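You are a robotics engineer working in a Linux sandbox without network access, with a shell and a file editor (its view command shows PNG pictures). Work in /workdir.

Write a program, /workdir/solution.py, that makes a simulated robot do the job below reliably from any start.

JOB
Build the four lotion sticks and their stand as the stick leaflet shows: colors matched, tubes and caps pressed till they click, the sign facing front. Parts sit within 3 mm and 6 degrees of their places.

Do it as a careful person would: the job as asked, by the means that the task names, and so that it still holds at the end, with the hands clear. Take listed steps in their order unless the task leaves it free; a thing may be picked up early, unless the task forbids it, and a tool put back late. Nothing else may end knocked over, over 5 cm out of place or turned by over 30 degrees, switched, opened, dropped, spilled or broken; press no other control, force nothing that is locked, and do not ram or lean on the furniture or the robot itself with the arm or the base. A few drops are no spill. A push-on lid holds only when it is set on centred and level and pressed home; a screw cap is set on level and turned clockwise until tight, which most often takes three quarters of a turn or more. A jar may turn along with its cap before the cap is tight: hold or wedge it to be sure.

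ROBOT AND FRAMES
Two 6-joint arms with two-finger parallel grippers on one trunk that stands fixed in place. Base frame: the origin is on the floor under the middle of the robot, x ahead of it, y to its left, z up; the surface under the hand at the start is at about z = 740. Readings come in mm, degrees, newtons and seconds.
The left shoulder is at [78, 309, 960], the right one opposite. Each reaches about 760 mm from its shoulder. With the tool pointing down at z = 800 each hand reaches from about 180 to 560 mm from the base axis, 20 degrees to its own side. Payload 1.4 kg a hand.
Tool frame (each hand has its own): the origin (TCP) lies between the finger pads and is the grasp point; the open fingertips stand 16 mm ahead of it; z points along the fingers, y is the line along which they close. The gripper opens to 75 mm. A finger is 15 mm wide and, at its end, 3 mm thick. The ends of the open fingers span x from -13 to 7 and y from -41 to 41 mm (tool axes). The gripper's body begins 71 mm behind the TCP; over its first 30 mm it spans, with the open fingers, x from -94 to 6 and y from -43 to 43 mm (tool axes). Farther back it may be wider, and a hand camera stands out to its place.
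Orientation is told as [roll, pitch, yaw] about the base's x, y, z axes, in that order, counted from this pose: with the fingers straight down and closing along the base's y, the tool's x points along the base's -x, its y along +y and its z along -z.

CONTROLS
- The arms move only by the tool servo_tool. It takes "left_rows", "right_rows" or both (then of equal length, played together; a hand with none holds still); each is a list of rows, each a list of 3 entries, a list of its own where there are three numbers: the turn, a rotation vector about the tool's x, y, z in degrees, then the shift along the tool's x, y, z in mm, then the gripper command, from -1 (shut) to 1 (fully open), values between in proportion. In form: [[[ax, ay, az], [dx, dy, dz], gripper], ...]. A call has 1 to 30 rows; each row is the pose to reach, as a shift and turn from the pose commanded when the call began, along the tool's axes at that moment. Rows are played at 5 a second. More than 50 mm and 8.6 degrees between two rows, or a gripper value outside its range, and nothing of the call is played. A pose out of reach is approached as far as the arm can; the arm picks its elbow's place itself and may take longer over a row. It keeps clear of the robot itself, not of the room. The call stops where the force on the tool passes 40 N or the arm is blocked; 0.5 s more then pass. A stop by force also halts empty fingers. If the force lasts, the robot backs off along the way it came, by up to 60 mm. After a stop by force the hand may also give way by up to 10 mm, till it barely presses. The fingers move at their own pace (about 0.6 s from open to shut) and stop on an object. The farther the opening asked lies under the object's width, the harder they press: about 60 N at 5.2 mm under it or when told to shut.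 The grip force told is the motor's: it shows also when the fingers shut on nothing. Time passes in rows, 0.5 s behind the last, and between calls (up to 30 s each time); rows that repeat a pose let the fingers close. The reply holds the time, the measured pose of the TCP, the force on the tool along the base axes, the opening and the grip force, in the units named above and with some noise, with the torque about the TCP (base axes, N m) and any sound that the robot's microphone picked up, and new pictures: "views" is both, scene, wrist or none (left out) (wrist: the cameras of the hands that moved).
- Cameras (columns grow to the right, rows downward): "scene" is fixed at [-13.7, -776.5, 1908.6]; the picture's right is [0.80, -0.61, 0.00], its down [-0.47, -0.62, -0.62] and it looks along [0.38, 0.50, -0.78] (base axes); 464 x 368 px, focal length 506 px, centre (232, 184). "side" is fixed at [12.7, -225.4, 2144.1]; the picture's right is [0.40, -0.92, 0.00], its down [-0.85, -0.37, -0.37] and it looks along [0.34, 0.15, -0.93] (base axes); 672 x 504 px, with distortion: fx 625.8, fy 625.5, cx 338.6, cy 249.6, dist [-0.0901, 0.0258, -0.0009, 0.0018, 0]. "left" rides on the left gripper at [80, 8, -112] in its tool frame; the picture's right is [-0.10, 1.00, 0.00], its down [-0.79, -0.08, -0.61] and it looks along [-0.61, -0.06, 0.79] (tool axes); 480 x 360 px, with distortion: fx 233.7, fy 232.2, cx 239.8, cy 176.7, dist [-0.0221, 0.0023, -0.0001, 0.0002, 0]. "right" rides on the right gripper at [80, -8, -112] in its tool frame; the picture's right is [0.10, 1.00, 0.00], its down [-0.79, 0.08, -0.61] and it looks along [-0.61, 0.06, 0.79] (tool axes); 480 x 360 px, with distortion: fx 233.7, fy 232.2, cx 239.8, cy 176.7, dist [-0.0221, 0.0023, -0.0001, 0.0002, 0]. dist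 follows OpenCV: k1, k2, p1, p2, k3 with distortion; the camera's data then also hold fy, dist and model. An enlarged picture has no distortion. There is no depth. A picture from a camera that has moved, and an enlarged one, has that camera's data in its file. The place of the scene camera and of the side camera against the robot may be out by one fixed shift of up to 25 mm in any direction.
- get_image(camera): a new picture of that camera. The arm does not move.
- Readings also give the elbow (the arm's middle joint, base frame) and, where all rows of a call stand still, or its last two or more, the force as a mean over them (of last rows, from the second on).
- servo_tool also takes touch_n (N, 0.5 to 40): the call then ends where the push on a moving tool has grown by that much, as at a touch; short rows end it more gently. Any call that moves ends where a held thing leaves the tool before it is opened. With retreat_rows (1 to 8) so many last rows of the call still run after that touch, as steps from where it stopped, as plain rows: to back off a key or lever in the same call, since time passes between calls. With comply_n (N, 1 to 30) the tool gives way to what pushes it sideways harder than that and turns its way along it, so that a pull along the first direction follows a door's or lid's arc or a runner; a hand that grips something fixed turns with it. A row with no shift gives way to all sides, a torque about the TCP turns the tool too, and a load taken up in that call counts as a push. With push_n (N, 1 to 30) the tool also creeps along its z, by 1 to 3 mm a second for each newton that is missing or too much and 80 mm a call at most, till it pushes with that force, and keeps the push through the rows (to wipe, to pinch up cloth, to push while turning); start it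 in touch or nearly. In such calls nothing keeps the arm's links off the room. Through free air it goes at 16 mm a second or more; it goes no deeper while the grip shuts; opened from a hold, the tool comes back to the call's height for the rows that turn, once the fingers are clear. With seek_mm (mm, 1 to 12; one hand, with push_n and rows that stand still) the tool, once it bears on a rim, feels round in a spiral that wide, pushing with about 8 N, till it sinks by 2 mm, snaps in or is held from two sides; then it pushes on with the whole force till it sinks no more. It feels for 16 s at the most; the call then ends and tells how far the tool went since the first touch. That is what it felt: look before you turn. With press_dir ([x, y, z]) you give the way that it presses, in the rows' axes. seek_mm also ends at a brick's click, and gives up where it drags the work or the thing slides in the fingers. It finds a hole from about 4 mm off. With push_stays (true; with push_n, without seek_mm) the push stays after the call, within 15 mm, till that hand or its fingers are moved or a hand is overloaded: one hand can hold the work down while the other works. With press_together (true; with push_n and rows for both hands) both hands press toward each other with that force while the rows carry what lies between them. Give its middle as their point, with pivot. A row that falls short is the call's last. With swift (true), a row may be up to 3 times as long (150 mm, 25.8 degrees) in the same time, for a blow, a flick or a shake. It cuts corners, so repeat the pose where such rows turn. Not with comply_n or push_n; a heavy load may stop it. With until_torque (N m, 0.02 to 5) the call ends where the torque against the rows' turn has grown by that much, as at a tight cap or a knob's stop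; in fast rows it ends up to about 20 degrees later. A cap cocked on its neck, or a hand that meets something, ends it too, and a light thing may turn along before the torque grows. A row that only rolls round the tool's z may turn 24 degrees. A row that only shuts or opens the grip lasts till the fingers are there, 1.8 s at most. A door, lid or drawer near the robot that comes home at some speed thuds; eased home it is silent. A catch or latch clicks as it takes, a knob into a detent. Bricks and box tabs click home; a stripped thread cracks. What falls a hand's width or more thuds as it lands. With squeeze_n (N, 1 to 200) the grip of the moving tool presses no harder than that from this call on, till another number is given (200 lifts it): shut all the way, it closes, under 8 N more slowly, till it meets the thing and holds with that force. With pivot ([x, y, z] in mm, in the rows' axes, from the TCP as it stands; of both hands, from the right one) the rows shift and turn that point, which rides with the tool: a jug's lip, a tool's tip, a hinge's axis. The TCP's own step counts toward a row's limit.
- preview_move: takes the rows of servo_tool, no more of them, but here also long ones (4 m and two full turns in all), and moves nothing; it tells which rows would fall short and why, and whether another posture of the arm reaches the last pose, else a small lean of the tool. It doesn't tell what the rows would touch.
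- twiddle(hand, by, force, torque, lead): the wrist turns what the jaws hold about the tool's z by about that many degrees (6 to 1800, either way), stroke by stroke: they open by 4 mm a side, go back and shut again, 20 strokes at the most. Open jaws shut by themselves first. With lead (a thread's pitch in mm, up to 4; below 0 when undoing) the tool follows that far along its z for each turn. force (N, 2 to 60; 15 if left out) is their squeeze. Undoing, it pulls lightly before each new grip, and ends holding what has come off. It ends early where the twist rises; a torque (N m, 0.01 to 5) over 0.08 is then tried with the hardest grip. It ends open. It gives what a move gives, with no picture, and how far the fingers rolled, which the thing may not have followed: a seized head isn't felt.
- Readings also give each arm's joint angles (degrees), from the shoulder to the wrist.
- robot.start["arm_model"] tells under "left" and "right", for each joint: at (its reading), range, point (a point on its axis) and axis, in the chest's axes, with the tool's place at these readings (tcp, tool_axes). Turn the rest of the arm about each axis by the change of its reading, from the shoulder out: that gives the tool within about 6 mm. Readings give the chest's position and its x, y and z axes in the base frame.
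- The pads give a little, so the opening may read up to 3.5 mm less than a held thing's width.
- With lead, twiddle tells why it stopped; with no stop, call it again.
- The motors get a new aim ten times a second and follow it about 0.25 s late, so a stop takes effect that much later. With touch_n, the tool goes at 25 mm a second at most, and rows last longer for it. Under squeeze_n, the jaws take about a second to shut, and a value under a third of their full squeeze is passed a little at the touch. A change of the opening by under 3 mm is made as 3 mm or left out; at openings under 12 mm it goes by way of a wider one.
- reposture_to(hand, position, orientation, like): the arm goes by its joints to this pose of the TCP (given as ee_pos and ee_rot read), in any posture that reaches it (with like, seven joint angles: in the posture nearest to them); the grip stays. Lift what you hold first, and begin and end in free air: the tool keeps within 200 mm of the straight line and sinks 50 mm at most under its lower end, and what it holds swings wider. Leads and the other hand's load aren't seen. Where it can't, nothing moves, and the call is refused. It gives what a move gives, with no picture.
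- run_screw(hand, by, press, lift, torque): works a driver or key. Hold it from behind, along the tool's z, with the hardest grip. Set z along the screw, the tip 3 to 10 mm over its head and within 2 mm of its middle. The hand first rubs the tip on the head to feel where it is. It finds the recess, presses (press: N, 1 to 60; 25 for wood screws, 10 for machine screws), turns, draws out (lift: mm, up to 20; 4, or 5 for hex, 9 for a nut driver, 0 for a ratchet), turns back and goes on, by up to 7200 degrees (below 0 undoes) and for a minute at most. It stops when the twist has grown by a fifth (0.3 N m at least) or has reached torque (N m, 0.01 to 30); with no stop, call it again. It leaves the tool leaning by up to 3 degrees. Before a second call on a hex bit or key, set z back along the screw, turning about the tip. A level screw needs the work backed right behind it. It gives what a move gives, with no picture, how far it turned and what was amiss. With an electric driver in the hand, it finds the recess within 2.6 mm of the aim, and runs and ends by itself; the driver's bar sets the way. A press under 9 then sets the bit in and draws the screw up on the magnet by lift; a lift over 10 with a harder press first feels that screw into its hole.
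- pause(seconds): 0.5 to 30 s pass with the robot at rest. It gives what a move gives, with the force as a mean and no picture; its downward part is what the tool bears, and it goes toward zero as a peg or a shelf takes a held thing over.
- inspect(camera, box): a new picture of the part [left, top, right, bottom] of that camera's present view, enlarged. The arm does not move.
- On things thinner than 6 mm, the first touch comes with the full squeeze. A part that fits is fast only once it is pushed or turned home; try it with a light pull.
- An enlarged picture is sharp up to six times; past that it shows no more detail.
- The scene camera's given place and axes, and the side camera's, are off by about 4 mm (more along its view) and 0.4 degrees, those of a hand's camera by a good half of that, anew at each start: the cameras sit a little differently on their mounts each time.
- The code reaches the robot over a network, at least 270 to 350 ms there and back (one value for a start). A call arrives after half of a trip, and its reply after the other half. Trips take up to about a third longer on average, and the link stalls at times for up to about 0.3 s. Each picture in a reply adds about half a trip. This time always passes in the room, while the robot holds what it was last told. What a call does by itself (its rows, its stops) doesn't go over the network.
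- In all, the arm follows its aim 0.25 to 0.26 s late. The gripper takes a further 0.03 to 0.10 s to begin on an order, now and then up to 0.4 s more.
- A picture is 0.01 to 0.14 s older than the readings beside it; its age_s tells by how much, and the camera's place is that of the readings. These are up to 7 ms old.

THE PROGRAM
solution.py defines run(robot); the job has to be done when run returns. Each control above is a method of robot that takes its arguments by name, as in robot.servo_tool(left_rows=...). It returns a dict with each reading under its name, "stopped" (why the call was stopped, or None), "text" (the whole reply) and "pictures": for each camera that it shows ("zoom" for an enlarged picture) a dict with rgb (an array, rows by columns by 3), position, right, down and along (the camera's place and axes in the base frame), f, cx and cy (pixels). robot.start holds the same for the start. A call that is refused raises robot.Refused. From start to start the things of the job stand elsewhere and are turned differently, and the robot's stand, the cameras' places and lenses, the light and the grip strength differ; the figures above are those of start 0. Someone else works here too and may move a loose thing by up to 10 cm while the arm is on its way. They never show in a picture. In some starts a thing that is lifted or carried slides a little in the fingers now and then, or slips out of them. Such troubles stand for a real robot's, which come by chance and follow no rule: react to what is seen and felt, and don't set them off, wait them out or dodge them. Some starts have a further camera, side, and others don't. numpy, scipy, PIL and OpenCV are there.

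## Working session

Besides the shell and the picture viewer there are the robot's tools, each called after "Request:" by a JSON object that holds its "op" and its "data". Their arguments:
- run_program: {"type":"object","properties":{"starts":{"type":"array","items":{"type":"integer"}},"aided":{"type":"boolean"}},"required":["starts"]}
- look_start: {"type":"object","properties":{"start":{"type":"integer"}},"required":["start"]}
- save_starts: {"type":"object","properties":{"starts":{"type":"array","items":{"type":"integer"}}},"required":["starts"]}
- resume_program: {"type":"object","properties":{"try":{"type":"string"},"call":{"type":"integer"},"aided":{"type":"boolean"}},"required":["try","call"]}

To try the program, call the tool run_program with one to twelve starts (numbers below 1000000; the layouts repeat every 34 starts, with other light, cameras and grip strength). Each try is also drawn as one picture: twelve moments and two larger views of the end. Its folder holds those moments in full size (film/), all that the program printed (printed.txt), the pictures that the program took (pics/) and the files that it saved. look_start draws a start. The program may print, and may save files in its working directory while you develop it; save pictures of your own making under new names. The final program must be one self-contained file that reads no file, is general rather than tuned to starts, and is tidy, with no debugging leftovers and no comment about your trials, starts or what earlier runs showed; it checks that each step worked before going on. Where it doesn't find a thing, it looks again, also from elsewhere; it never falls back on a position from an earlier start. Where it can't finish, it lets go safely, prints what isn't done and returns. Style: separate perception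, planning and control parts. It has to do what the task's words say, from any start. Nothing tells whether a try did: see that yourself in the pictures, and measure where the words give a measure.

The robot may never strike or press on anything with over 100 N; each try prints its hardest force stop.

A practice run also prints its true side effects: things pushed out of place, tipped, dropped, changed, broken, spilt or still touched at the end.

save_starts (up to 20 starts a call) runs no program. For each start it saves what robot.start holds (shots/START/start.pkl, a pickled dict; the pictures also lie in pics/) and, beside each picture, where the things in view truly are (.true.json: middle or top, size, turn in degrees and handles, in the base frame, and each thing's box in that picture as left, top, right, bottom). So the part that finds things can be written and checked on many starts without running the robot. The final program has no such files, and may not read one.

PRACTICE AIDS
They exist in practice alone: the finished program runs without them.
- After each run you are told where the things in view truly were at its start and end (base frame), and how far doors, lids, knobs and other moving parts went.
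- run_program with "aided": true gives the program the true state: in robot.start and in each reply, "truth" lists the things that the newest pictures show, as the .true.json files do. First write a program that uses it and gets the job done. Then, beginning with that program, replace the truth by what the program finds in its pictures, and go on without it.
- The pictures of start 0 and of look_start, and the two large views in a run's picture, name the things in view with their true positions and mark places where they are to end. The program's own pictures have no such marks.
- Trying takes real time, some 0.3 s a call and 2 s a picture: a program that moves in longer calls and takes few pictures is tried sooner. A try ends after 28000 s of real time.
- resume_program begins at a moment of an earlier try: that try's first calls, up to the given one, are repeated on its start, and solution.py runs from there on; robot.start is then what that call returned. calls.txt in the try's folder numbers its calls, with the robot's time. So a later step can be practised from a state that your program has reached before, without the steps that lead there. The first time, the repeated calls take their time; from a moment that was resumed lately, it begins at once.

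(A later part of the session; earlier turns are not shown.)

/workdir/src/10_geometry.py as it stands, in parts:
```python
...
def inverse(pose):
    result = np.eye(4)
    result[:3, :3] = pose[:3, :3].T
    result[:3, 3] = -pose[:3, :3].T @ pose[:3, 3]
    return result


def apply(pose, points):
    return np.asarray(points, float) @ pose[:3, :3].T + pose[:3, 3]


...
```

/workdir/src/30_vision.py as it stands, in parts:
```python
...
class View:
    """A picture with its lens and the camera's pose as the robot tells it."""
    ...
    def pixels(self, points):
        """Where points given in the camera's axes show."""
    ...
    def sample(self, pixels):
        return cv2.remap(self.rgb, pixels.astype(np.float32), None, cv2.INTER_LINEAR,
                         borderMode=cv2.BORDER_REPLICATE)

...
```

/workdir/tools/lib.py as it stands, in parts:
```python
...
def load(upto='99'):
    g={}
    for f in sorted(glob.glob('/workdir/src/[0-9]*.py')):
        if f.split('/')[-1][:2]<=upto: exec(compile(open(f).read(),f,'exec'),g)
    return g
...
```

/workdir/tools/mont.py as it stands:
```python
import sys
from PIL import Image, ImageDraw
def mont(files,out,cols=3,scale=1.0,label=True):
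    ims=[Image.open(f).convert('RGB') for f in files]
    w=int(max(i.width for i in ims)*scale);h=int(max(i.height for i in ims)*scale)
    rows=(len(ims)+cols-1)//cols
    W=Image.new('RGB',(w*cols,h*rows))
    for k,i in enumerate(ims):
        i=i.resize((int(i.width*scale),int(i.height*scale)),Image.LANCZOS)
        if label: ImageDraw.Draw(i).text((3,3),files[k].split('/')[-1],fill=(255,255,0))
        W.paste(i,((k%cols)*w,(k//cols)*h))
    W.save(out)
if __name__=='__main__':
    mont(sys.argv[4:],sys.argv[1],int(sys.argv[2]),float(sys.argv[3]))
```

```bash
cd /workdir && cat src/55_looking.py src/60_building.py dev/hooks.py dev/x.py
```

```text
# ======================================================================================
# Control 2: looking for things
# ======================================================================================


def on_table(point, margin):
    return 150 - margin < point[0] < 700 + margin and -680 - margin < point[1] < 560 + margin


def white_balance(arm, view):
    """The gains that give the mat in front of the robot its usual colour."""
    spots = [(x, y, TABLE_Z) for x in range(190, 380, 8) for y in range(-500, 460, 8)]
    spots = apply(inverse(arm.camera), spots)
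    eye = arm.mount[:3, 3]
    free = view.shows(view.pixels(spots)) & ~arm.hand[0].hides(apply(arm.mount, spots), eye, 3)
    return np.divide(MATERIALS["mat"][0], np.median(view.sample(view.pixels(spots[free])[None])[0], axis=0) + 1)


def upright_rests(thing):
    yaws = {"stand": range(0, 360, 6), "tray": range(-120, -59, 4), "sign": range(0, 360, 6), "post": range(0, 90, 15)}
    return [standing(0, 0, TABLE_Z if thing.kind in ("stand", "tray") else TRAY_Z, yaw)
            for yaw in yaws.get(thing.kind, [0])]


class Scout:
    """Finds and measures things with the hands' cameras."""

    def __init__(self, driver):
        self.driver, self.world = driver, driver.world

    def look(self, arm, things, points=None, margin=10.0):
        """Measures things anew in one enlarged picture of them, or of the points; False if one isn't there."""
        view = self.driver.picture(arm, np.vstack([t.skin for t in things]) if points is None else points, margin)
        seen = []
        for thing in things:
            if thing not in seen:
                seen += self.world.measure(arm, view, thing)
            if thing not in seen and (thing.carrier in self.world.arms or not thing.carrier):
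                thing.loosen(SLID if thing.carrier else SHIFTED)
                seen += self.world.measure(arm, view, thing)
        return all(thing in seen for thing in things)

    def guesses(self, arm, view, thing, allowed=on_table):
        others = [other for other in self.world.known() if other is not thing and other.kind != "tray"]
        found = search(view, arm.camera, thing.shape, thing.material, upright_rests(thing), allowed,
                       self.world.in_the_way(arm.camera, [thing]),
                       [other.skin for other in others if other.material == thing.material])
        return [(score, pose) for score, pose in found if thing.kind == "tray"
                or all(gap_between((thing.shape, pose), (other.shape, other.pose)) > -4 for other in others)]

    def best_match(self, arm, view, thing, poses, spread):
        """Puts a thing at the pose that fits a picture best, and returns that match."""
        matches = []
        for pose in poses:
            thing.put(pose, spread)
            matches.append((pose, self.world.match(arm, view, [thing])))
        thing.place, match = max(matches, key=lambda pair: pair[1].fit.support[0] * min(pair[1].fit.seen[0], 0.6))
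        return match

    def find(self, arm, view, thing, allowed=on_table):
        """Looks for a thing in a picture and checks the best guesses in enlarged ones."""
        world, tried = self.world, []
        for score, pose in self.guesses(arm, view, thing, allowed):
            near = apply(pose, thing.shape.middle)
            if score < 0.2 or len(tried) == 3:
                break
            if any(length(near - other) < 20 for other in tried):
                continue
            tried.append(near)
            close = self.driver.picture(arm, apply(pose, thing.shape.skin), 20)
            guesses = self.guesses(arm, close, thing, lambda point, margin: length((point - near)[:2]) < 30 + margin)
            match = self.best_match(arm, close, thing, [pose] + [guess for _, guess in guesses[:4]], SPOTTED)
            if match.fit.support[0] > 0.6 and match.fit.seen[0] > 0.6:
                if thing.kind == "tray":
                    pose = nudge(thing.pose, match.fit.values[6:])
                    pose = arm.camera @ inverse(nudge(arm.camera, match.fit.values[:6])) @ pose
                    thing.place = standing(*pose[:2, 3], TABLE_Z, yaw_of(pose))
                else:
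                    world.accept(match)
                if thing.kind == "post":
                    self.find_slot(arm, thing)
                return True
            thing.lose()
        return False

    def find_slot(self, arm, post):
        """Turns a post's model so that its slot is where a picture of its top shows it."""
        top = post.skin[post.shape.skin[:, 2] > 120]
        view = self.driver.picture(arm, top, 4)
        self.world.accept(self.best_match(arm, view, post, [pose for _, pose in turned(post.pose, 90)], SHIFTED))

    def survey(self):
        """Finds everything from a few high places."""
        world, driver = self.world, self.driver
        for arm, tray in zip(world.arms, world.trays):
            driver.travel(arm, tool_pose((300, 300 * arm.side, 1000), 0), WIDEST)
            arm.gain = white_balance(arm, driver.picture(arm))
            kinds = ("dial", "tube", "post") if arm.side > 0 else ("cap", "refill", "sign")
            wanted = [world.stand, tray] + [part for kind in kinds for part in world.parts[kind]]
            middle = 320 * arm.side - 50
            for place, heading, tilt in (((370, 90 * arm.side - 50, 1020), -15 * arm.side, 14),
                                         ((350, middle, 1030), 0, 10), ((420, middle, 1060), 0, 30),
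                                         ((420, middle + 70, 1060), 0, 30), ((420, middle - 70, 1060), 0, 30)):
                driver.travel(arm, tool_pose(place, heading, tilt))
                view = driver.picture(arm)
                if world.stand.place is not None:
                    world.measure(arm, view, world.stand)
                for thing in wanted:
                    if thing.place is None and (thing is world.stand or place[1] * arm.side > 150):
                        self.find(arm, view, thing, lambda p, m: on_table(p, m) and (
                            thing.kind != "tray" or p[1] * arm.side > 0))
                if all(thing.place is not None for thing in wanted):
                    break
            driver.park(arm)
        for tube in world.parts["tube"]:
            if tube.place is not None and world.trays[0].place is not None:
                tube.place = standing(*tube.place[:3, 3], yaw_of(world.trays[0].pose))


# ======================================================================================
# Control 3: the job
# ======================================================================================


class Builder:
    def __init__(self, driver):
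        self.driver, self.world, self.scout = driver, driver.world, Scout(driver)

    def approach(self, arm, thing, hold, opening):
        """Brings the open fingers to a pose in a thing's axes."""
        driver = self.driver
        driver.park(self.world.other(arm))
        driver.travel(arm, thing.pose @ hold @ shift(0, 0, -BACK_OFF), opening)
        for back in (BACK_OFF, 22):
            if back < BACK_OFF:
                driver.line(arm, thing.pose @ hold @ shift(0, 0, -back), rest=1)
            if not self.scout.look(arm, [thing]):
                raise Failed(f"the {thing.name} isn't where it was")
        driver.line(arm, thing.pose @ hold @ shift(0, 0, -6))
        driver.line(arm, thing.pose @ hold)
        driver.settle(arm, thing.pose @ hold, 0.8)

    def drag_stand(self):
        driver, stand = self.driver, self.world.stand
        arm, pinch, path = plan_drag(self.world)
        self.approach(arm, stand, pinch, PINCH_OPENING)
        driver.grip(arm, 0, squeeze_n=200)
        pinch = inverse(stand.pose) @ arm.pose
        for k in range(0, len(path), 4):
            driver.line(arm, *(shift(Z * 1.0) @ pose @ pinch for pose in path[k:k + 4]), pace=12)
        driver.settle(arm, shift(Z * 1.0) @ path[-1] @ pinch, 4)
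        driver.relax(arm)
        pose = arm.pose @ inverse(pinch)
        stand.put(standing(*pose[:2, 3], path[0][2, 3], yaw_of(pose)), np.add(SHIFTED, (3, 3, 0.5, 0.1, 0.1, 3)))
        driver.grip(arm, PINCH_OPENING - 8)
        driver.line(arm, shift(Z * 60) @ arm.pose, rest=1)
        if not self.scout.look(arm, [stand]):
            raise Failed("the stand isn't where it was slid to")

    def take(self, part, plan):
        driver, arm, handling = self.driver, plan.arm, HANDLING[part.kind]
        self.approach(arm, part, plan.pick @ plan.hold, handling.width + 22)
        grasp = inverse(arm.pose) @ part.pose @ plan.pick
        driver.grip(arm, 0, squeeze_n=12)
        part.put(arm.pose @ between_pads(grasp, plan.hold), GRIPPED, arm)
        arm.held = part
        driver.line(arm, shift(Z * 25) @ arm.pose, pace=10, rest=1)
        driver.grip(arm, 0, squeeze_n=handling.squeeze)
        if not -3 < arm.opening - handling.width < 2:
            raise Failed(f"the fingers missed the {part.name}")
        if not self.scout.look(arm, [part]):
            raise Failed(f"the {part.name} isn't in the fingers")

    def release(self, arm, spread, carrier=None):
        driver, part = self.driver, arm.held
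        driver.relax(arm)
        part.put(part.pose, spread, carrier)
        arm.held = None
        driver.grip(arm, HANDLING[part.kind].width + 10, squeeze_n=200)
        driver.line(arm, arm.pose @ shift(0, 0, -BACK_OFF), rest=1)


def between_pads(grasp, hold):
    """A part's pose in the tool's axes once the closing pads have centred and squared it."""
    planned = inverse(hold)
    pad = apply(hold, PAD)
    moved = (apply(grasp, pad) - PAD) * (1, 0, 1)
    return shift(moved) @ nudge(planned, np.r_[0, 0, 0, 0, difference(grasp, planned)[4], 0], PAD)


# ---------------------------------------------------------------- development hooks
import pickle,time,os,sys,traceback
np.set_printoptions(precision=1,suppress=True,linewidth=220)
class Dev:
    n=0;calls=0;log=open('dev.txt','w');t=0;driver=None;last=None;truth={};keep=True;reply=None;F=0;loud=False
def T(x): return x[:3,3]
def say(*a,loud=False):
    line=f'[{Dev.calls} {Dev.t:.0f}s] '+' '.join(str(x) for x in a)
    Dev.log.write(line+'\n');Dev.log.flush()
    if loud: print(line)
def short(n): return ''.join(w[0] for w in n.split()[:-1])+n.split()[-1][:3].title()
def draw_layers(layers,hidden):
    v=layers[0].view;im=np.ascontiguousarray((255*(np.clip(v.rgb,0,255)/255)**.8).astype(np.uint8)[...,::-1])
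    for l in layers:
        c=visible_contour(*l,[(o.shape,o.pose) for o in layers if o is not l]+list(hidden))[0]
        if not len(c.points): continue
        px,n,sh=trace(v,c,l.pose);o,w=edge_candidates(v,c,px,n,2);s=np.minimum(1,(w*np.exp(-.5*o**2)).max(1)/.3)
        for p,k in zip(px,s): cv2.circle(im,tuple((p*16).astype(int)),14,(0,int(255*k),int(255*(1-k))) if k<.99 else (255,255,0),-1,cv2.LINE_AA,4)
    return im
_align=align_shapes
def align_shapes(layers_of,covariance,hidden_by):
    fit=_align(layers_of,covariance,hidden_by);Dev.n+=1
    L=layers_of(fit.values);names={id(t.shape):t.name for t in Dev.driver.world.things}
    nm=[names.get(id(l.shape),'?') for l in L]
    im=draw_layers(L,hidden_by);cv2.putText(im,f'{Dev.n} {nm[0]} {fit.support[0]:.2f}',(4,352),0,.55,(0,255,255),1,cv2.LINE_AA)
    os.makedirs('fit',exist_ok=True);cv2.imwrite(f'fit/{Dev.n:04d}.jpg',im)
    say(f'  fit{Dev.n}',' '.join(f'{short(n)}:{s:.2f}' for n,s in zip(nm[:4],fit.support)),f'({len(nm)}) seen {fit.seen[0]:.2f}',fit.values[:6],fit.values[6:12])
    if Dev.last is not None and Dev.keep:
        pickle.dump(dict(pic=Dev.last,gain=Dev.gain,names=nm,poses=[l.pose for l in L],up=L[0].up,support=fit.support,seen=fit.seen,
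             hidden=[(names.get(id(s),None),p) for s,p in hidden_by],openings=[a.opening for a in Dev.driver.world.arms]),open(f'fit/{Dev.n:04d}.pkl','wb'))
    return fit
_call=Driver.call
def call(self,name,**k):
    Dev.driver=self;q0={a.name:a.angles for a in self.world.arms};r0={a.name:a.reading for a in self.world.arms}
    r=_call(self,name,**k);Dev.calls+=1;Dev.t=r.get('t',Dev.t);Dev.reply=r
    if name in('inspect','get_image'):
        Dev.last=list(r['pictures'].values())[0];Dev.gain=[a.gain for a in self.world.arms if a.name==k['camera']][0]
    else:
        known=('t:','left_','right_','chest','left joints','right joints')
        extra=[l[:150] for l in r['text'].split('\n') if l and not l.startswith(known)]
        for a in self.world.arms:
            if a.name+'_rows' in k or k.get('hand')==a.name:
                Dev.F=r[a.name+'_ft_force'];rows=k.get(a.name+'_rows',[[[0,0,0],[0,0,0],0]])
                goal=r0[a.name]@shift(rows[-1][1])@turn(rows[-1][0]);q=a.chain.refine(goal,a.angles)
                if q is not None: open('moves.txt','a').write(' '.join([str(Dev.calls),a.name[0],str(len(rows)),str(int(len(k)>1)),str(int(a.held is not None))]+[f'{x:.3f}' for x in (*q0[a.name],*q,*a.angles)])+'\n')
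                say(f'  {a.name[0].upper()} n={len(rows)}',T(goal)-T(r0[a.name]),*[f'{x}={y}' for x,y in k.items() if 'rows' not in x and x!='press_dir'],'err',T(a.reading)-T(goal),'at',T(a.pose),'F',np.array(r[a.name+'_ft_force']),'w',a.opening,r[a.name+'_finger_force'],(r['stopped'] or '')[:90],*extra)
    return r
Driver.call=call
_init=Driver.__init__
def init(self,robot): Dev.driver=None;_init(self,robot);Dev.calls=2;Dev.driver=self
Driver.__init__=init
def show(world):
    for t in world.known(): say('   ',t.name,t.pose[:3,3],f'yaw {bearing(t.pose[:3,0]):.1f} lean {lean(t.pose):.1f}')
    for a in world.arms: say('   ',a.name,a.errors)
def rel(w,th): P=inverse(w.stand.pose)@th.pose;return f'{th.name} on stand {T(P)} lean {lean(P):.1f} yaw {bearing(P[:3,0]):.1f}'
def state_of(o): return {k:(('ref',v.name) if isinstance(v,(Thing,Arm)) else v) for k,v in o.__dict__.items() if k not in('belief','shape','chain','lens')}
def save(d,name):
    w=d.world
    pickle.dump(dict(calls=Dev.calls,cov=w.belief.covariance,things=[state_of(t) for t in w.things+w.arms],asked=d.asked,start=Dev.start,pics=Dev.pics),open(f'{name}.state','wb'))
    say('SAVED',name,'after call',Dev.calls)
def begin(robot,state=None):
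    if state is None:
        Dev.start={k:v for k,v in robot.start.items() if k!='pictures'};Dev.pics={k:robot.start['pictures'][k] for k in('left','right')};return Driver(robot)
    s=pickle.load(open(state,'rb'));Dev.start,Dev.pics=s['start'],s['pics']
    d=Driver.__new__(Driver);d.robot=robot;d.world=w=World(s['start'],s['pics']);d.asked=s['asked'];d.sounds=[]
    by={t.name:t for t in w.things+w.arms};w.belief.covariance=s['cov']
    for t,v in zip(w.things+w.arms,s['things']): t.__dict__.update({k:(by[x[1]] if isinstance(x,tuple) and x and x[0]=='ref' else x) for k,x in v.items()})
    Dev.driver=d;Dev.calls=s['calls'];return d
def base_of(w,part):
    k={'tube':'dial','refill':'tube','cap':'tube'}.get(part.kind)
    return [p for p in w.parts[k] if p.colour==part.colour] if k else w.parts['post'] if part.kind=='sign' else []
def seat_of(w,part,seat):
    base=base_of(w,part)
    if part.kind=='sign':
        a,b=sorted((apply(p.place,(0,0,150)) for p in base),key=lambda p:p[0])
        seat=standing(*((a+b)/2)[:2],seat[2,3],bearing(b-a))
    elif base:
        h=seat[2,3]+HANDLING[part.kind].mouth-base[0].place[2,3]
        seat=shift((apply(base[0].place,Z*h)-seat[:3,3])*(1,1,0))@seat
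    return w.stand.pose@seat
class Ins:
    def __init__(s,b,part,seat,observer=None):
        s.b,s.d,s.w,s.part,s.seat,s.H=b,b.driver,b.world,part,seat,HANDLING[part.kind];s.arm=part.carrier;s.obs=observer
        s.base=base_of(s.w,part)
    def goal(s,h): return shift(Z*h)@seat_of(s.w,s.part,s.seat)@inverse(s.part.place)
    def miss(s): return difference(s.part.pose,seat_of(s.w,s.part,s.seat))
    def look(s,tag='',touched=False):
        part,w=s.part,s.w
        part.loosen(CARRIED if touched else np.multiply(CARRIED,.3))
        if touched:
            for t in s.base: t.loosen((.3,.3,.1,.5,.5,0))
            w.stand.loosen(TOUCHED)
        mouth=shift(Z*s.H.mouth)@seat_of(w,part,s.seat)
        pts=np.vstack([part.skin]+[t.skin for t in s.base]+[apply(mouth,part.shape.skin[part.shape.skin[:,2]<3])])
        ok=[s.b.scout.look(a,[part]+(s.base or [w.stand]),pts,12) for a in ([s.obs] if s.obs else [])+[s.arm]]
        m=s.miss();say(tag,part.name,ok,m[:3],m[3:],'grasp',T(part.place),'F',np.array(Dev.F),*[f'lean {lean(t.place):.1f}' for t in s.base],loud=Dev.loud);return m
    def post_observer(s):
        w,part=s.w,s.part;o=w.other(s.arm)
        mouth=shift(Z*s.H.mouth)@seat_of(w,part,s.seat);foot=part.shape.skin[part.shape.skin[:,2]<3]
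        if part.kind=='sign': foot=foot[abs(foot[:,0])>80]
        pts=np.vstack([apply(shift(Z*h)@mouth,foot) for h in(-8 if s.base else 1,3,12)])
        if 1:
            for tool in vantages(w,o,pts,[part]+s.base,pts.mean(0)-T(s.arm.camera)):
                try: route(w,o,tool,WIDEST)
                except Failed: continue
                s.d.travel(o,tool,WIDEST);s.obs=o;say('observer',T(tool),round(180-lean(tool)),'sight',round(bearing(pts.mean(0)-T(o.camera))),round(bearing(pts.mean(0)-T(s.arm.camera))),loud=True)
                s.b.scout.look(o,[w.stand]);return
    def come(s):
        d,H=s.d,s.H
        d.travel(s.arm,s.goal(H.clear+18));s.part.loosen(CARRIED)
        s.b.scout.look(s.arm,[s.w.stand]);s.look('high')
        if H.clear>H.mouth:
            d.line(s.arm,s.goal(H.clear+6),rest=1);s.look('clear')
            d.line(s.arm,s.goal(H.mouth+10),rest=1,pace=8)
    def aim(s,tol,above=2.5):
        d,H=s.d,s.H;gain=1
        for k in range(8):
            d.land(s.arm,nudge(s.arm.pose,gain*difference(s.goal(H.mouth+above),s.arm.pose)));m=s.look(f'land{k}')
            if length(m[:2])<tol*(1+.1*k): return m
            gain=1 if length(m[:2])>2 or k==0 else .6
        return m
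    def probe(s,m,depth=3.5):
        s.d.line(s.arm,shift(-Z*(m[2]-s.H.mouth+depth))@s.arm.pose,pace=1.4);m=s.look('probe',True)
        return m[2]<s.H.mouth-depth+1.0
    def enter(s,tol,depth=3.5):
        for k in range(4):
            if s.probe(s.aim(tol),depth): return True
            s.d.line(s.arm,shift(Z*10)@s.arm.pose,pace=3);s.look('up',True)
        return False
    def press(s):
        d,H=s.d,s.H;d.sounds.clear()
        d.push(s.arm,3,int(s.miss()[2]/3)+5);m=s.look('down',True)
        for f in ((10,16,22,28) if H.snaps else ()):
            if d.sounds: break
            d.push(s.arm,f,5);say('push',f,s.miss()[:3],Dev.F,d.sounds,loud=Dev.loud)
        if H.snaps: s.look('pressed',True)
    def seek(s,f,mm=4):
        d=s.d;d.sounds.clear();t0=Dev.t;r=d.push(s.arm,f,3,seek_mm=mm)
        m=s.look('seek',True);say('   SEEK',m[:3],*[f'lean {lean(t.place):.1f}' for t in s.base],f'{Dev.t-t0:.0f}s',(r['stopped'] or '')[30:110],d.sounds,loud=True);return m
    def snap(s):
        d=s.d
        for f in(12,18,24,30):
            if d.sounds: break
            d.push(s.arm,f,5);say('push',f,s.miss()[:3],Dev.F,d.sounds,loud=True)
    def finish(s):
        b=s.b;b.release(s.arm,SEATED,s.w.stand);s.part.built=True
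        say('after',b.scout.look(s.arm,[s.part],margin=25),rel(s.w,s.part),loud=Dev.loud)
def seats_of(part):
    return [(0,stick_seat(part))] if part.kind=='tube' else turned(stick_seat(part),15)
def pick_up(b,part,seats=None):
    w=b.world;plan=plan_transfer(w,part,seats or seats_of(part))
    say('=====',part.name,plan.arm.name,'tilt',round(180-lean(plan.hold)),'headings',round(bearing(-(part.pose@plan.hold)[:3,0])),round(bearing(-(w.stand.pose@plan.seat@plan.hold)[:3,0])),loud=True)
    b.take(part,plan);say('held',T(part.place),turn_of(plan.hold@part.place),plan.arm.opening,loud=Dev.loud);return plan
def build(b,part,seats=None,tol=.9):
    plan=pick_up(b,part,seats)
    i=Ins(b,part,plan.seat);i.come();save(b.driver,part.name.replace(' ','_')+'_hover')
    if part.kind=='refill':
        if not i.enter(tol): raise Failed('no entry')
    else: i.aim(1.3)
    i.press();i.finish();save(b.driver,part.name.replace(' ','_'))
def peck_test(i,n,tol=1.3,above=2.0,depth=3.5):
    d,H=i.d,i.H;gain=1;done=0;out=[]
    for k in range(4*n):
        d.land(i.arm,nudge(i.arm.pose,gain*difference(i.goal(H.mouth+above),i.arm.pose)));m=i.look('land');gain=1 if length(m[:2])>2 else .7
        out.append(f'{m[0]:.1f},{m[1]:.1f}'+(f'/{m[5]:.1f}' if i.part.kind=='sign' else ''))
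        if length(m[:2])<tol:
            d.line(i.arm,shift(-Z*(m[2]-H.mouth+depth))@i.arm.pose,pace=1.4);F=Dev.F[2];m2=i.look('peck',True)
            print(' '.join(out),f'h{m[2]-H.mouth:.1f} -> {m2[0]:.1f},{m2[1]:.1f} h{m2[2]-H.mouth:.1f} F{F:.0f} t{m2[3]:.1f},{m2[5]:.1f}',*[f'L{lean(t.place):.1f}' for t in i.base]);out=[]
            d.line(i.arm,shift(Z*8)@i.arm.pose,pace=3);i.look('up',True);gain=1;done+=1
            if done==n: break
```

```bash
cd /workdir && cat dev/e11.py tools/lib.py tools/st.py tools/simworld.py tools/cal.py tools/mk.sh; ls runs runs/022_start6 runs/022_start6/fit | head -120; head -50 runs/022_start6/dev.txt | cut -c1-200
```

```text
exec(open('/workdir/dev/x.py').read())
def run(robot):
    d=begin(robot,'/workdir/runs/021_start6/sign_high.state');w=d.world;b=Builder(d);Dev.loud=True
    try:
        part=w.parts['sign'][0]
        i=Ins(b,part,SIGN_SEAT);i.post_observer();i.look('high');i.look('high');save(d,'sign_hover')
        Dev.loud=False;peck_test(i,1,1.3,3);Dev.keep=False;peck_test(i,7,1.3,3)
    except Exception as e:
        say(traceback.format_exc()[-700:],loud=True)
import glob,pickle,sys,time,json
def load(upto='99'):
    g={}
    for f in sorted(glob.glob('/workdir/src/[0-9]*.py')):
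        if f.split('/')[-1][:2]<=upto: exec(compile(open(f).read(),f,'exec'),g)
    return g
def draw(g,layers,hidden=(),scale=2,reach=2):
    import cv2,numpy as np
    v=layers[0].view
    im=cv2.resize(np.clip(v.rgb,0,255).astype(np.uint8)[...,::-1],None,fx=scale,fy=scale,interpolation=cv2.INTER_CUBIC).copy()
    for l in layers:
        if l.view is not v: continue
        c=g['visible_contour'](*l,[(o.shape,o.pose) for o in layers if o is not l and o.view is v]+list(hidden))[0]
        if not len(c.points): continue
        px,n,sh=g['trace'](v,c,l.pose)
        o,w=g['edge_candidates'](v,c,px,n,reach)
        s=np.minimum(1,(w*np.exp(-.5*o**2)).max(1)/.3)
        for p,k in zip(px,s):
            cv2.circle(im,tuple((((p+.5)*scale-.5)*16).astype(int)),14,(0,int(255*k),int(255*(1-k))) if k<.99 else (255,255,0),-1,cv2.LINE_AA,4)
    return im
def tile(ims,cols,out):
    import cv2,numpy as np
    h=max(i.shape[0] for i in ims);w=max(i.shape[1] for i in ims)
    W=np.zeros((h*((len(ims)+cols-1)//cols),w*cols,3),np.uint8)
    for k,i in enumerate(ims): W[k//cols*h:k//cols*h+i.shape[0],k%cols*w:k%cols*w+i.shape[1]]=i
    cv2.imwrite(out,W)
def calib(g,make,params,obs,sig,iters=5,reach=(8,5,3,2,2)):
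    """obs: list of [view, pose(cam<-model), up, hidden]; fits dims + a free pose per obs"""
    import numpy as np
    from scipy.spatial import cKDTree
    names=list(sig);p0=dict(params);params=dict(params);n=len(names)
    for it in range(iters):
        H=np.zeros((n+6*len(obs),)*2);b=np.zeros(len(H));rs=[]
        for j,o in enumerate(obs):
            v,T,up,hid,arg=o
            S=make(*arg,**params)
            r=g['fit_shapes'](lambda x:[g['Layer'](v,S,g['nudge'](T,x),up)],[10,10,10,5,5,5],hid,reach=reach[it]);o[1]=T=g['nudge'](T,r.values)
            c=g['visible_contour'](v,S,T,up,hid)[0];px,nn,sh=g['trace'](v,c,T)
            off,w=g['edge_candidates'](v,c,px,nn,reach[it]);wd=reach[it]/2.5
            pull=w*np.exp(-.5*(off/wd)**2);t=(pull*off).sum(1)/(pull.sum(1)+1e-9);W=pull.sum(1)/(pull.sum(1)+.15)*sh
            J=np.zeros((len(px),len(H)))
            for k,name in enumerate(names):
                q=dict(params);q[name]+=.004
                c2=make(*arg,**q).contour(g['inverse'](T)[:3,3],T[:3,:3].T@up)
                key=lambda c:np.hstack([c.points,c.across*3,c.inner[:,None]])
                d,i=cKDTree(key(c2)).query(key(c))
                J[:,k]=np.where(d<.03,((v.pixels(g['apply'](T,c2.points[i]))-px)*nn).sum(1)/.004,0)
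            for k in range(6):
                J[:,n+6*j+k]=((v.pixels(g['apply'](g['nudge'](T,np.eye(6)[k]*.01),c.points))-px)*nn).sum(1)/.01
            H+=J.T@(J*W[:,None]);b+=J.T@(W*t);rs.append((r.support[0],np.sqrt((W*t*t).sum()/W.sum())))
        s=np.array([sig[k] for k in names]);H[np.arange(n),np.arange(n)]+=1/s**2;b[:n]-=np.array([params[k]-p0[k] for k in names])/s**2
        H[np.arange(n,len(H)),np.arange(n,len(H))]+=.01
        x=np.linalg.solve(H,b);C=np.sqrt(np.diag(np.linalg.inv(H)))
        for k,name in enumerate(names):params[name]+=x[k]
        for j,o in enumerate(obs):o[1]=g['nudge'](o[1],x[n+6*j:n+6*j+6])
    print({k:f'{params[k]:.2f}±{C[i]:.2f}' for i,k in enumerate(names)},np.round(np.mean(rs,0),2))
    return params
def toolpose(g,st,h):
    T=g['shift'](st[h+'_ee_pos']);T[:3,:3]=g['Rotation'].from_euler('xyz',st[h+'_ee_rot'],degrees=True).as_matrix()@g['DOWN'][:3,:3];return T
def truth(g,k):
    import numpy as np
    seen={}
    for f in glob.glob(f'/workdir/shots/{k%34}/pics/*.true.json'):
        for t in json.load(open(f))['things']: seen[(t['name'],tuple(t['centre']))]=t
    o={}
    for (n,c),t in sorted(seen.items(),key=lambda a:-a[0][1][1]):
        n=n.replace('twist ','').replace('balm ','').replace('counter ','').replace('wooden ','').replace('slotted ','')
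        if n=='post': n='post 1' if 'post 0' in o else 'post 0'
        o[n]=g['standing'](c[0],c[1],t['foot_top_z'][0],t['yaw'])
    def mix(a,b,w): T=o[a].copy();T[:3,3]=o[a][:3,3]*(1-w)+o[b][:3,3]*w;return T
    o['blue tube']=mix('green tube','purple tube',.5);o['orange tube']=mix('green tube','purple tube',1.5)
    o['orange cap']=mix('purple cap','green cap',.5);o['blue cap']=mix('purple cap','green cap',1.5)
    return o
"""offline: load a saved state -> world"""
import sys,pickle,numpy as np
sys.path.insert(0,'/workdir/tools')
from lib import *
g=load('99');globals().update(g);np.set_printoptions(precision=1,suppress=True,linewidth=200)
def state(f):
    s=pickle.load(open(f,'rb'));w=World(s['start'],s['pics'])
    by={t.name:t for t in w.things+w.arms};w.belief.covariance=s['cov']
    for t,v in zip(w.things+w.arms,s['things']): t.__dict__.update({k:(by[x[1]] if isinstance(x,tuple) and x and x[0]=='ref' else x) for k,x in v.items()})
    return w
import sys;sys.path.insert(0,'tools')
from lib import *
import numpy as np
g=load('42');globals().update(g);np.set_printoptions(precision=0,suppress=True,linewidth=200)
s=pickle.load(open('/workdir/shots/0/start.pkl','rb'))
import lib
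def world(k):
    w=World(s,s['pictures']);t=lib.truth(g,k)
    for th in w.things:
        n={'first post':'post 0','second post':'post 1'}.get(th.name,th.name)
        if n in t: th.place=t[n]
    for tray,ks,a in zip(w.trays,(('dial','tube'),('cap','refill')),(-80,-80)):
        c=np.mean([p.place[:3,3] for p in w.parts[ks[0]]],0);y=yaw_of(w.parts[ks[0]][0].place)
        tray.place=standing(*c[:2],740,y)@shift(0,80,0)
    for a in w.arms:
        a.angles=a.angles_for(tool_pose((290,350*a.side,1000),0,5));a.pose=a.pose_at(a.angles)
    return w
if __name__=='__main__':
  for k in range(20):
    w=world(k);out=[k,w.stand.pose[:2,3],round(yaw_of(w.stand.pose))];t0=time.time()
    try:
      for i in range(5):
        if at_work_place(w.stand): break
        a,p,path=plan_drag(w)
        gap=min(gap_between((w.stand.shape,q),(t.shape,t.pose)) for q in path for t in w.trays)
        out+=['|',a.name[0],p[:2,3],round(180-lean(p)),len(path),'gap',round(gap)];w.stand.place=path[-1]
    except Failed as e: out.append(e)
    print(*out,f'{time.time()-t0:.1f}s')
import sys,glob,pickle,numpy as np
sys.path.insert(0,'/workdir/tools')
from lib import *
g=load('35');globals().update(g)
def shape_of(n):
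    k=n.split()[-1];c=n.split()[0]
    return g[k+'_shape'](*([c] if c in COLOURS else []))
def observations(kind,runs,least=.6,most=40,first=False,seen=.3):
    obs=[];last=None
    for f in sorted(sum((glob.glob(f'/workdir/runs/{r}/fit/*.pkl') for r in runs),[])):
        p=pickle.load(open(f,'rb'))
        for k,n in enumerate(p['names'][:1 if first else 9]):
            if n.endswith(kind) and p['support'][k]>least and p['seen'][k]>seen and p['pic']['f']/p['poses'][k][2,3]>1.5:
                key=(n,p['pic']['rgb'][::40,::40].tobytes())
                hid=[(shape_of(m) if m else hand_shape(round(p['openings'][j])),q) for j,(m,q) in enumerate(p['hidden'])]+[(shape_of(m),q) for j,(m,q) in enumerate(zip(p['names'],p['poses'])) if j!=k]
                o=[View(p['pic'],p['gain']),p['poses'][k],p['up'],hid,(n.split()[0],) if n.split()[0] in COLOURS else (),key,p['support'][k]]
                old=[x for x in obs if x[5]==key]
                if old and old[0][6]>=o[6]: continue
                obs=[x for x in obs if x[5]!=key]+[o]
    obs=obs[::1+len(obs)//most];print(kind,len(obs),'views');return [o[:5] for o in obs]
#!/bin/sh
cd /workdir; cat src/[0-9]*.py dev/hooks.py dev/$1.py > solution.py; python3 -m py_compile solution.py
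runs:
002_start4
003_start4
004_start38
004_start4
005_start4
006_start1
006_start2
006_start5
006_start6
007_start6
008_start6
009_start1
009_start18
009_start6
010_start6
011_start6
012_start6
013_start6
014_start6
015_start6
016_start6
017_start6
018_start6
019_start6
020_start6
021_start6
022_start6

runs/022_start6:
calls.txt
dev.txt
film
film.png
fit
moves.txt
pics
printed.txt
sign_hover.state
solution.py

runs/022_start6/fit:
0001.jpg
0001.pkl
0002.jpg
0002.pkl
0003.jpg
0003.pkl
0004.jpg
0004.pkl
0005.jpg
0005.pkl
0006.jpg
0006.pkl
0007.jpg
0007.pkl
0008.jpg
0008.pkl
0009.jpg
0009.pkl
0010.jpg
0010.pkl
0011.jpg
0011.pkl
0012.jpg
0012.pkl
0013.jpg
0013.pkl
0014.jpg
0014.pkl
0015.jpg
0015.pkl
0016.jpg
0016.pkl
0017.jpg
0017.pkl
0018.jpg
0018.pkl
0019.jpg
0019.pkl
0020.jpg
0020.pkl
0021.jpg
0021.pkl
0022.jpg
0022.pkl
0023.jpg
0023.pkl
0024.jpg
0024.pkl
0025.jpg
0025.pkl
0026.jpg
0026.pkl
0027.jpg
0027.pkl
0028.jpg
0028.pkl
0029.jpg
0029.pkl
0030.jpg
0030.pkl
0031.jpg
0031.pkl
0032.jpg
0032.pkl
0033.jpg
0033.pkl
0034.jpg
0034.pkl
0035.jpg
0035.pkl
0036.jpg
0036.pkl
0037.jpg
0037.pkl
0038.jpg
0038.pkl
0039.jpg
0039.pkl
[785 1285s]   L n=20 [-104.2 -336.4   24.9] err [ 0.7 -0.1 -5. ] at [ 200.2   30.1 1016.3] F [-0.7 -3.1  3.2] w 74.8 0.0 
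[785 1285s] observer [ 199.7   30.  1021.6] 50 sight -18 93
[786 1285s]   fit1 Sta:0.80 gRef:0.01 gCap:0.70 oCap:0.84 (8) seen 0.04 [-0.3 -1.4 -0.4  0.2  0.1 -0.2] [ 0.2  0.5  0.1 -0.1  0.  -0. ]
[786 1285s]   fit2 Sta:0.81 gCap:0.69 oCap:0.83 bTub:0.54 (5) seen 0.04 [-0.9 -1.2  0.1  0.3  0.1 -0.3] [ 0.2  0.4  0.2 -0.1  0.  -0. ]
[787 1285s]   fit3 Sig:0.32 Sta:0.83 oRef:0.02 oCap:0.85 (8) seen 0.90 [ 0.1 -1.  -0.5  0.  -0.   0.2] [ 2.9  3.2  0.5 -1.5 -0.   0.3]
[787 1285s]   fit4 Sig:0.32 Sta:0.83 oCap:0.85 gCap:0.73 (5) seen 0.90 [-0.  -1.  -0.4  0.  -0.   0.1] [ 2.8  3.2  0.6 -1.5 -0.   0.3]
[787 1285s]   fit5 Sig:0.21 Sta:0.83 oRef:0.02 oCap:0.85 (8) seen 0.87 [ 0.  -0.8 -0.6  0.  -0.   0.2] [ 2.8  4.   6.4 -1.  -0.1  0.3]
[787 1285s]   fit6 Sig:0.20 Sta:0.83 oCap:0.85 gCap:0.73 (5) seen 0.87 [ 0.1 -0.8 -0.6  0.  -0.   0.2] [ 2.8  4.   6.4 -1.  -0.1  0.3]
[787 1285s]   fit7 fPos:0.65 Sta:0.84 gRef:0.01 gCap:0.74 (8) seen 0.66 [-0.8 -0.4  0.2  0.1 -0.1  0. ] [ 0.5  0.4 -0.6  0.1 -0.   2.7]
[787 1285s]   fit8 fPos:0.65 Sta:0.84 gCap:0.74 oCap:0.86 (4) seen 0.66 [-0.4 -0.3  0.1  0.1 -0.1  0. ] [ 0.8  0.5 -0.7  0.1 -0.   2.7]
[787 1285s]   fit9 sPos:0.84 Sta:0.84 bRef:0.02 bCap:0.31 (8) seen 0.73 [-0.3  0.3 -0.1  0.1 -0.1 -0.1] [-0.3 -0.3 -0.6 -0.5  0.8 -0.5]
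[787 1285s]   fit10 sPos:0.84 Sta:0.84 bTub:0.58 oCap:0.85 (4) seen 0.73 [-0.3  0.3 -0.1  0.1 -0.1 -0.2] [-0.3 -0.3 -0.6 -0.5  0.8 -0.5]
[788 1285s]   fit11 Sig:0.90 Sta:0.69 gCap:0.65 gRef:0.07 (8) seen 0.36 [ 0.7  0.6 -0.3 -0.3 -0.  -0. ] [ 0.7  0.7 -1.1  0.4 -0.1 -0.1]
[788 1285s]   fit12 Sig:0.90 Sta:0.70 gCap:0.66 pCap:0.72 (6) seen 0.36 [ 0.7  0.6 -0.3 -0.3  0.  -0. ] [ 0.7  0.7 -1.1  0.4 -0.1 -0.1]
[788 1285s]   fit13 sPos:0.00 Sta:0.70 gCap:0.65 gRef:0.07 (8) seen 0.00 [ 0.1  0.3 -0.  -0.1  0.   0. ] [-0. -0. -0.  0. -0. -0.]
[788 1285s]   fit14 sPos:0.00 Sta:0.70 gCap:0.65 gTub:0.57 (5) seen 0.00 [ 0.1  0.3 -0.  -0.1  0.   0. ] [-0. -0. -0.  0. -0. -0.]
[788 1285s] high sign [False, False] [-3.8  0.5 67.8] [0.3 0.1 0.5] grasp [44.8  0.1 48.4] F [-0.7 -3.1  3.2] lean 0.3 lean 0.8
[789 1285s]   fit15 Sig:0.25 Sta:0.83 oRef:0.02 oCap:0.85 (8) seen 0.85 [-0.  -0.3 -0.2  0.   0.   0.1] [ 1.   2.7 11.8 -1.4  0.4  0.4]
[789 1285s]   fit16 Sig:0.26 Sta:0.84 oCap:0.85 gCap:0.74 (4) seen 0.85 [-0.1 -0.3 -0.2  0.   0.   0.1] [ 0.9  2.7 11.8 -1.4  0.4  0.4]
[789 1285s]   fit17 Sig:0.15 Sta:0.83 oRef:0.02 oCap:0.85 (8) seen 0.79 [-0.1 -0.1 -0.  -0.   0.   0.1] [ -1.1 -37.1  10.6 -18.3   0.7   0.3]
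[789 1285s]   fit18 Sig:0.14 Sta:0.83 oCap:0.85 gCap:0.74 (4) seen 0.79 [-0.1 -0.2 -0.   0.   0.   0.1] [ -1.3 -36.9  10.5 -17.9   0.7   0.2]
[789 1285s]   fit19 fPos:0.66 Sta:0.84 gRef:0.01 gCap:0.75 (8) seen 0.73 [-0.2 -0.1 -0.   0.  -0.   0. ] [ 0.3  0.2 -0.2  0.1 -0.   0.6]
[789 1285s]   fit20 fPos:0.66 Sta:0.84 gCap:0.74 oCap:0.85 (4) seen 0.73 [-0.  -0.1 -0.   0.   0.   0.1] [ 0.3  0.2 -0.2  0.1 -0.1  0.6]
[789 1285s]   fit21 sPos:0.85 Sta:0.84 bRef:0.02 bTub:0.61 (8) seen 0.73 [-0.1  0.1  0.   0.  -0.  -0. ] [ 0.1 -0.2 -0.  -0.1  0.2 -0.3]
[789 1285s]   fit22 sPos:0.85 Sta:0.84 bTub:0.61 oCap:0.85 (4) seen 0.73 [-0.1  0.1  0.   0.  -0.  -0. ] [ 0.1 -0.2 -0.1 -0.1  0.2 -0.3]
[790 1285s]   fit23 Sig:0.91 Sta:0.70 gCap:0.71 gRef:0.06 (8) seen 0.36 [ 0.1  0.3  0.  -0.1  0.  -0. ] [-0.   0.4 -0.5 -0.   0.  -0. ]
[790 1285s]   fit24 Sig:0.91 Sta:0.70 gCap:0.71 pCap:0.72 (6) seen 0.36 [ 0.2  0.3  0.  -0.1  0.  -0. ] [-0.   0.4 -0.5 -0.   0.  -0. ]
[790 1285s]   fit25 sPos:0.00 Sta:0.70 gCap:0.71 gRef:0.09 (8) seen 0.00 [ 0.1  0.2 -0.  -0.   0.   0. ] [-0. -0. -0.  0. -0. -0.]
[790 1285s]   fit26 sPos:0.00 Sta:0.70 gCap:0.71 gTub:0.54 (5) seen 0.00 [ 0.1  0.2 -0.  -0.   0.   0. ] [-0. -0. -0.  0. -0. -0.]
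[790 1285s] high sign [False, False] [-4.   1.  67.3] [0.3 0.1 0.4] grasp [44.7  0.2 48.9] F [-0.7 -3.1  3.2] lean 0.2 lean 0.7
[790 1285s] SAVED sign_hover after call 790
[791 1296s]   R n=8 [  4.1  -0.6 -14.4] err [ 0.8 -1.1 -1.2] at [333.9  24.5 965.3] F [2.  3.9 0.1] w 3.4 33.2 
[792 1296s]   fit27 Sig:0.25 Sta:0.84 oRef:0.02 oCap:0.85 (8) seen 0.85 [ 0.2 -0.5 -0.3 -0.   0.   0. ] [ 0.4  2.2 13.5 -2.5  0.5  0.5]
[792 1296s]   fit28 Sig:0.25 Sta:0.84 oCap:0.85 gCap:0.75 (4) seen 0.85 [ 0.1 -0.4 -0.3 -0.   0.   0. ] [ 0.3  2.2 13.6 -2.5  0.5  0.5]
[792 1296s]   fit29 Sig:0.17 Sta:0.84 oRef:0.02 oCap:0.85 (8) seen 0.83 [-0.  -0.3 -0.  -0.   0.   0. ] [ 0.3 -0.4 11.6 -7.3  0.4  0.2]
[792 1296s]   fit30 Sig:0.17 Sta:0.83 oCap:0.85 gCap:0.75 (4) seen 0.83 [-0.1 -0.3 -0.  -0.   0.   0. ] [ 0.4 -0.8 11.6 -7.4  0.4  0.1]
[792 1296s]   fit31 fPos:0.61 Sta:0.83 gRef:0.00 gCap:0.75 (8) seen 0.63 [-0.1 -0.2 -0.  -0.   0.   0. ] [ 0.2  0.1 -0.1  0.1 -0.   0.2]
[792 1296s]   fit32 fPos:0.62 Sta:0.83 gCap:0.75 oCap:0.85 (4) seen 0.63 [-0.  -0.2 -0.  -0.   0.   0. ] [ 0.2  0.2 -0.1  0.1 -0.   0.3]
[792 1296s]   fit33 sPos:0.85 Sta:0.83 bRef:0.01 bTub:0.54 (8) seen 0.56 [-0.1  0.2  0.1  0.  -0.  -0. ] [ 0.3 -0.2 -0.2 -0.1  0.2 -0.2]
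[792 1296s]   fit34 sPos:0.85 Sta:0.83 bTub:0.54 oCap:0.86 (4) seen 0.57 [-0.1  0.1  0.1  0.  -0.  -0. ] [ 0.3 -0.2 -0.2 -0.1  0.2 -0.2]
[793 1296s]   fit35 Sig:0.90 Sta:0.81 oRef:0.13 oCap:0.66 (8) seen 0.36 [ 0.   1.1  0.  -0.2  0.1  0.1] [-0.3  0.6  0.1 -0.3  0.   0.1]
[793 1296s]   fit36 Sig:0.90 Sta:0.81 oCap:0.64 gCap:0.68 (6) seen 0.36 [ 0.1  0.8 -0.1 -0.1  0.1  0.1] [-0.2  0.4  0.  -0.3  0.1  0.1]
[793 1296s]   fit37 fPos:0.83 Sta:0.80 pRef:0.00 pCap:0.73 (8) seen 0.22 [-0.1  0.2 -0.  -0.   0.  -0. ] [-0. -0.  0.  0.  0.  0.]
[793 1296s]   fit38 fPos:0.83 Sta:0.79 pCap:0.73 pTub:0.57 (5) seen 0.22 [-0.1  0.1 -0.  -0.   0.  -0. ] [-0. -0.  0.  0.  0.  0.]
[793 1296s]   fit39 sPos:0.00 Sta:0.80 oCap:0.66 oRef:0.06 (8) seen 0.00 [ 0.   0.3  0.  -0.1  0.   0. ] [ 0. -0.  0.  0. -0. -0.]
[793 1296s]   fit40 sPos:0.00 Sta:0.80 oCap:0.64 gCap:0.68 (5) seen 0.00 [ 0.1  0.2 -0.  -0.   0.   0. ] [-0. -0.  0.  0. -0. -0.]
[793 1296s] land sign [False, False] [ 0.1 -0.9 51.8] [-0.7 -0.  -0.5] grasp [44.8  0.1 48.7] F [2.  3.9 0.1] lean 0.1 lean 0.7
[794 1302s]   R n=4 [ 0.   0.  -5.4] err [-0.4  0.4  1. ] at [333.2  25.6 960.6] F [3.3 4.6 1.9] w 3.4 33.0 
[795 1302s]   fit41 Sig:0.21 Sta:0.84 oRef:0.02 oCap:0.85 (8) seen 0.91 [-0.  -0.2 -0.1 -0.   0.   0. ] [ 0.9  1.5 12.4 -1.4  0.3  0.1]
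[795 1302s]   fit42 Sig:0.21 Sta:0.84 oCap:0.85 gCap:0.75 (4) seen 0.91 [-0.1 -0.1 -0.2 -0.   0.   0. ] [ 0.8  1.5 12.3 -1.3  0.3  0.1]
```

```bash
cd /workdir && python3 tools/mont.py /tmp/m.png 2 1.5 runs/022_start6/fit/0004.jpg runs/022_start6/fit/0012.jpg; python3 - <<'E'
import pickle,cv2
p=pickle.load(open('/workdir/runs/022_start6/fit/0004.pkl','rb'))
cv2.imwrite('/tmp/a.png',cv2.resize(p['pic']['rgb'][...,::-1],None,fx=1.5,fy=1.5))
print(p['gain'])
E
```

```text
[0.96592736 1.03175995 1.02840204]
```

View /tmp/m.png

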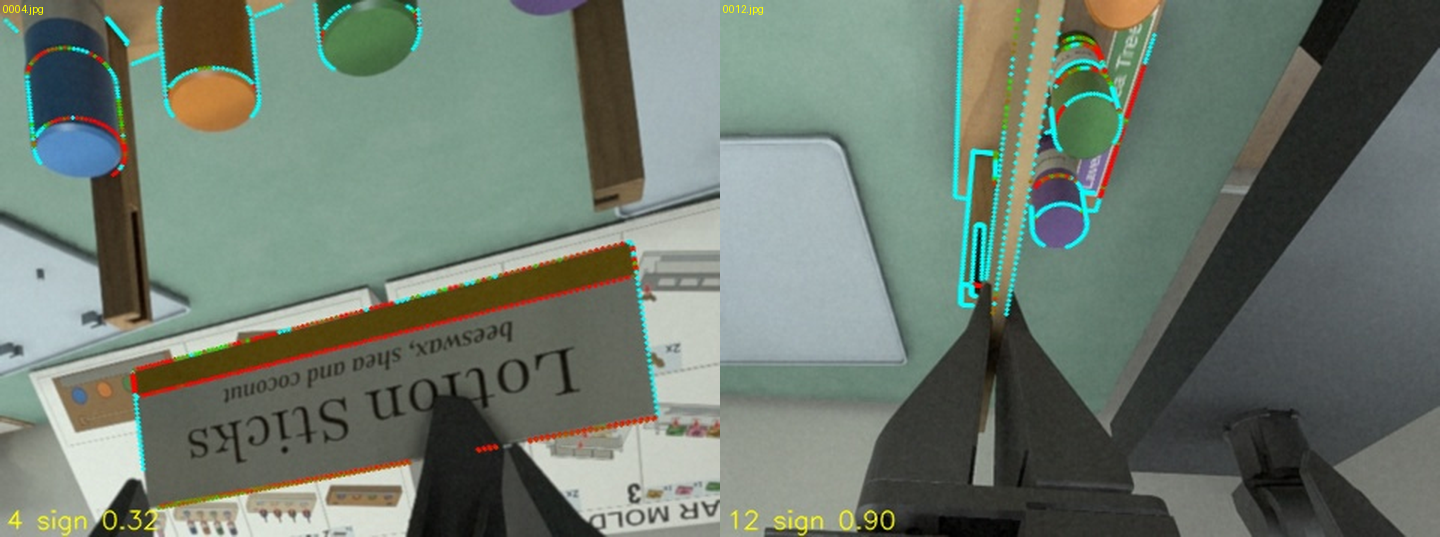

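```bash
cd /workdir && cat > /tmp/s1.py <<'E'
import sys;sys.path.insert(0,'/workdir/tools')
from cal import *
np.set_printoptions(precision=1,suppress=True,linewidth=200)
for f in sorted(glob.glob('/workdir/runs/0*/fit/*.pkl')):
    if int(f[-8:-4])%3: continue
    try: p=pickle.load(open(f,'rb'))
    except Exception: continue
    if p['names'][0]!='sign' or p['support'][0]<.3 : continue
    v=View(p['pic'],p['gain']);P=p['poses'][0];eye=inverse(P)[:3,3]
    if eye[1]>-60: continue
    c=lambda z:np.median(v.sample(v.pixels(apply(P,[(x,-2,z) for x in range(-90,90,10)]))[None])[0],0)
    print(f[14:],p['support'][0].round(2),eye,c(6),c(16))
E
python3 /tmp/s1.py | head -30
```

```text
009_start1/fit/0081.pkl 0.73 [  25.1 -400.9  388.1] [77.9 65.8 34.6] [106.7 113.1 106.3]
009_start18/fit/0075.pkl 0.79 [  52.4 -339.4  386.7] [83.4 71.6 39.8] [112.8 120.4 113.5]
009_start6/fit/0081.pkl 0.76 [ -74.9 -332.4  375.2] [113.   95.2  52. ] [149.9 159.9 150.2]
009_start6/fit/0084.pkl 0.76 [ -74.9 -332.4  375.1] [113.   95.2  52. ] [149.9 159.9 150.1]
022_start6/fit/0003.pkl 0.32 [ -66.8 -262.1  102.9] [61.3 47.3  5.3] [76.3 80.6 69.9]
```

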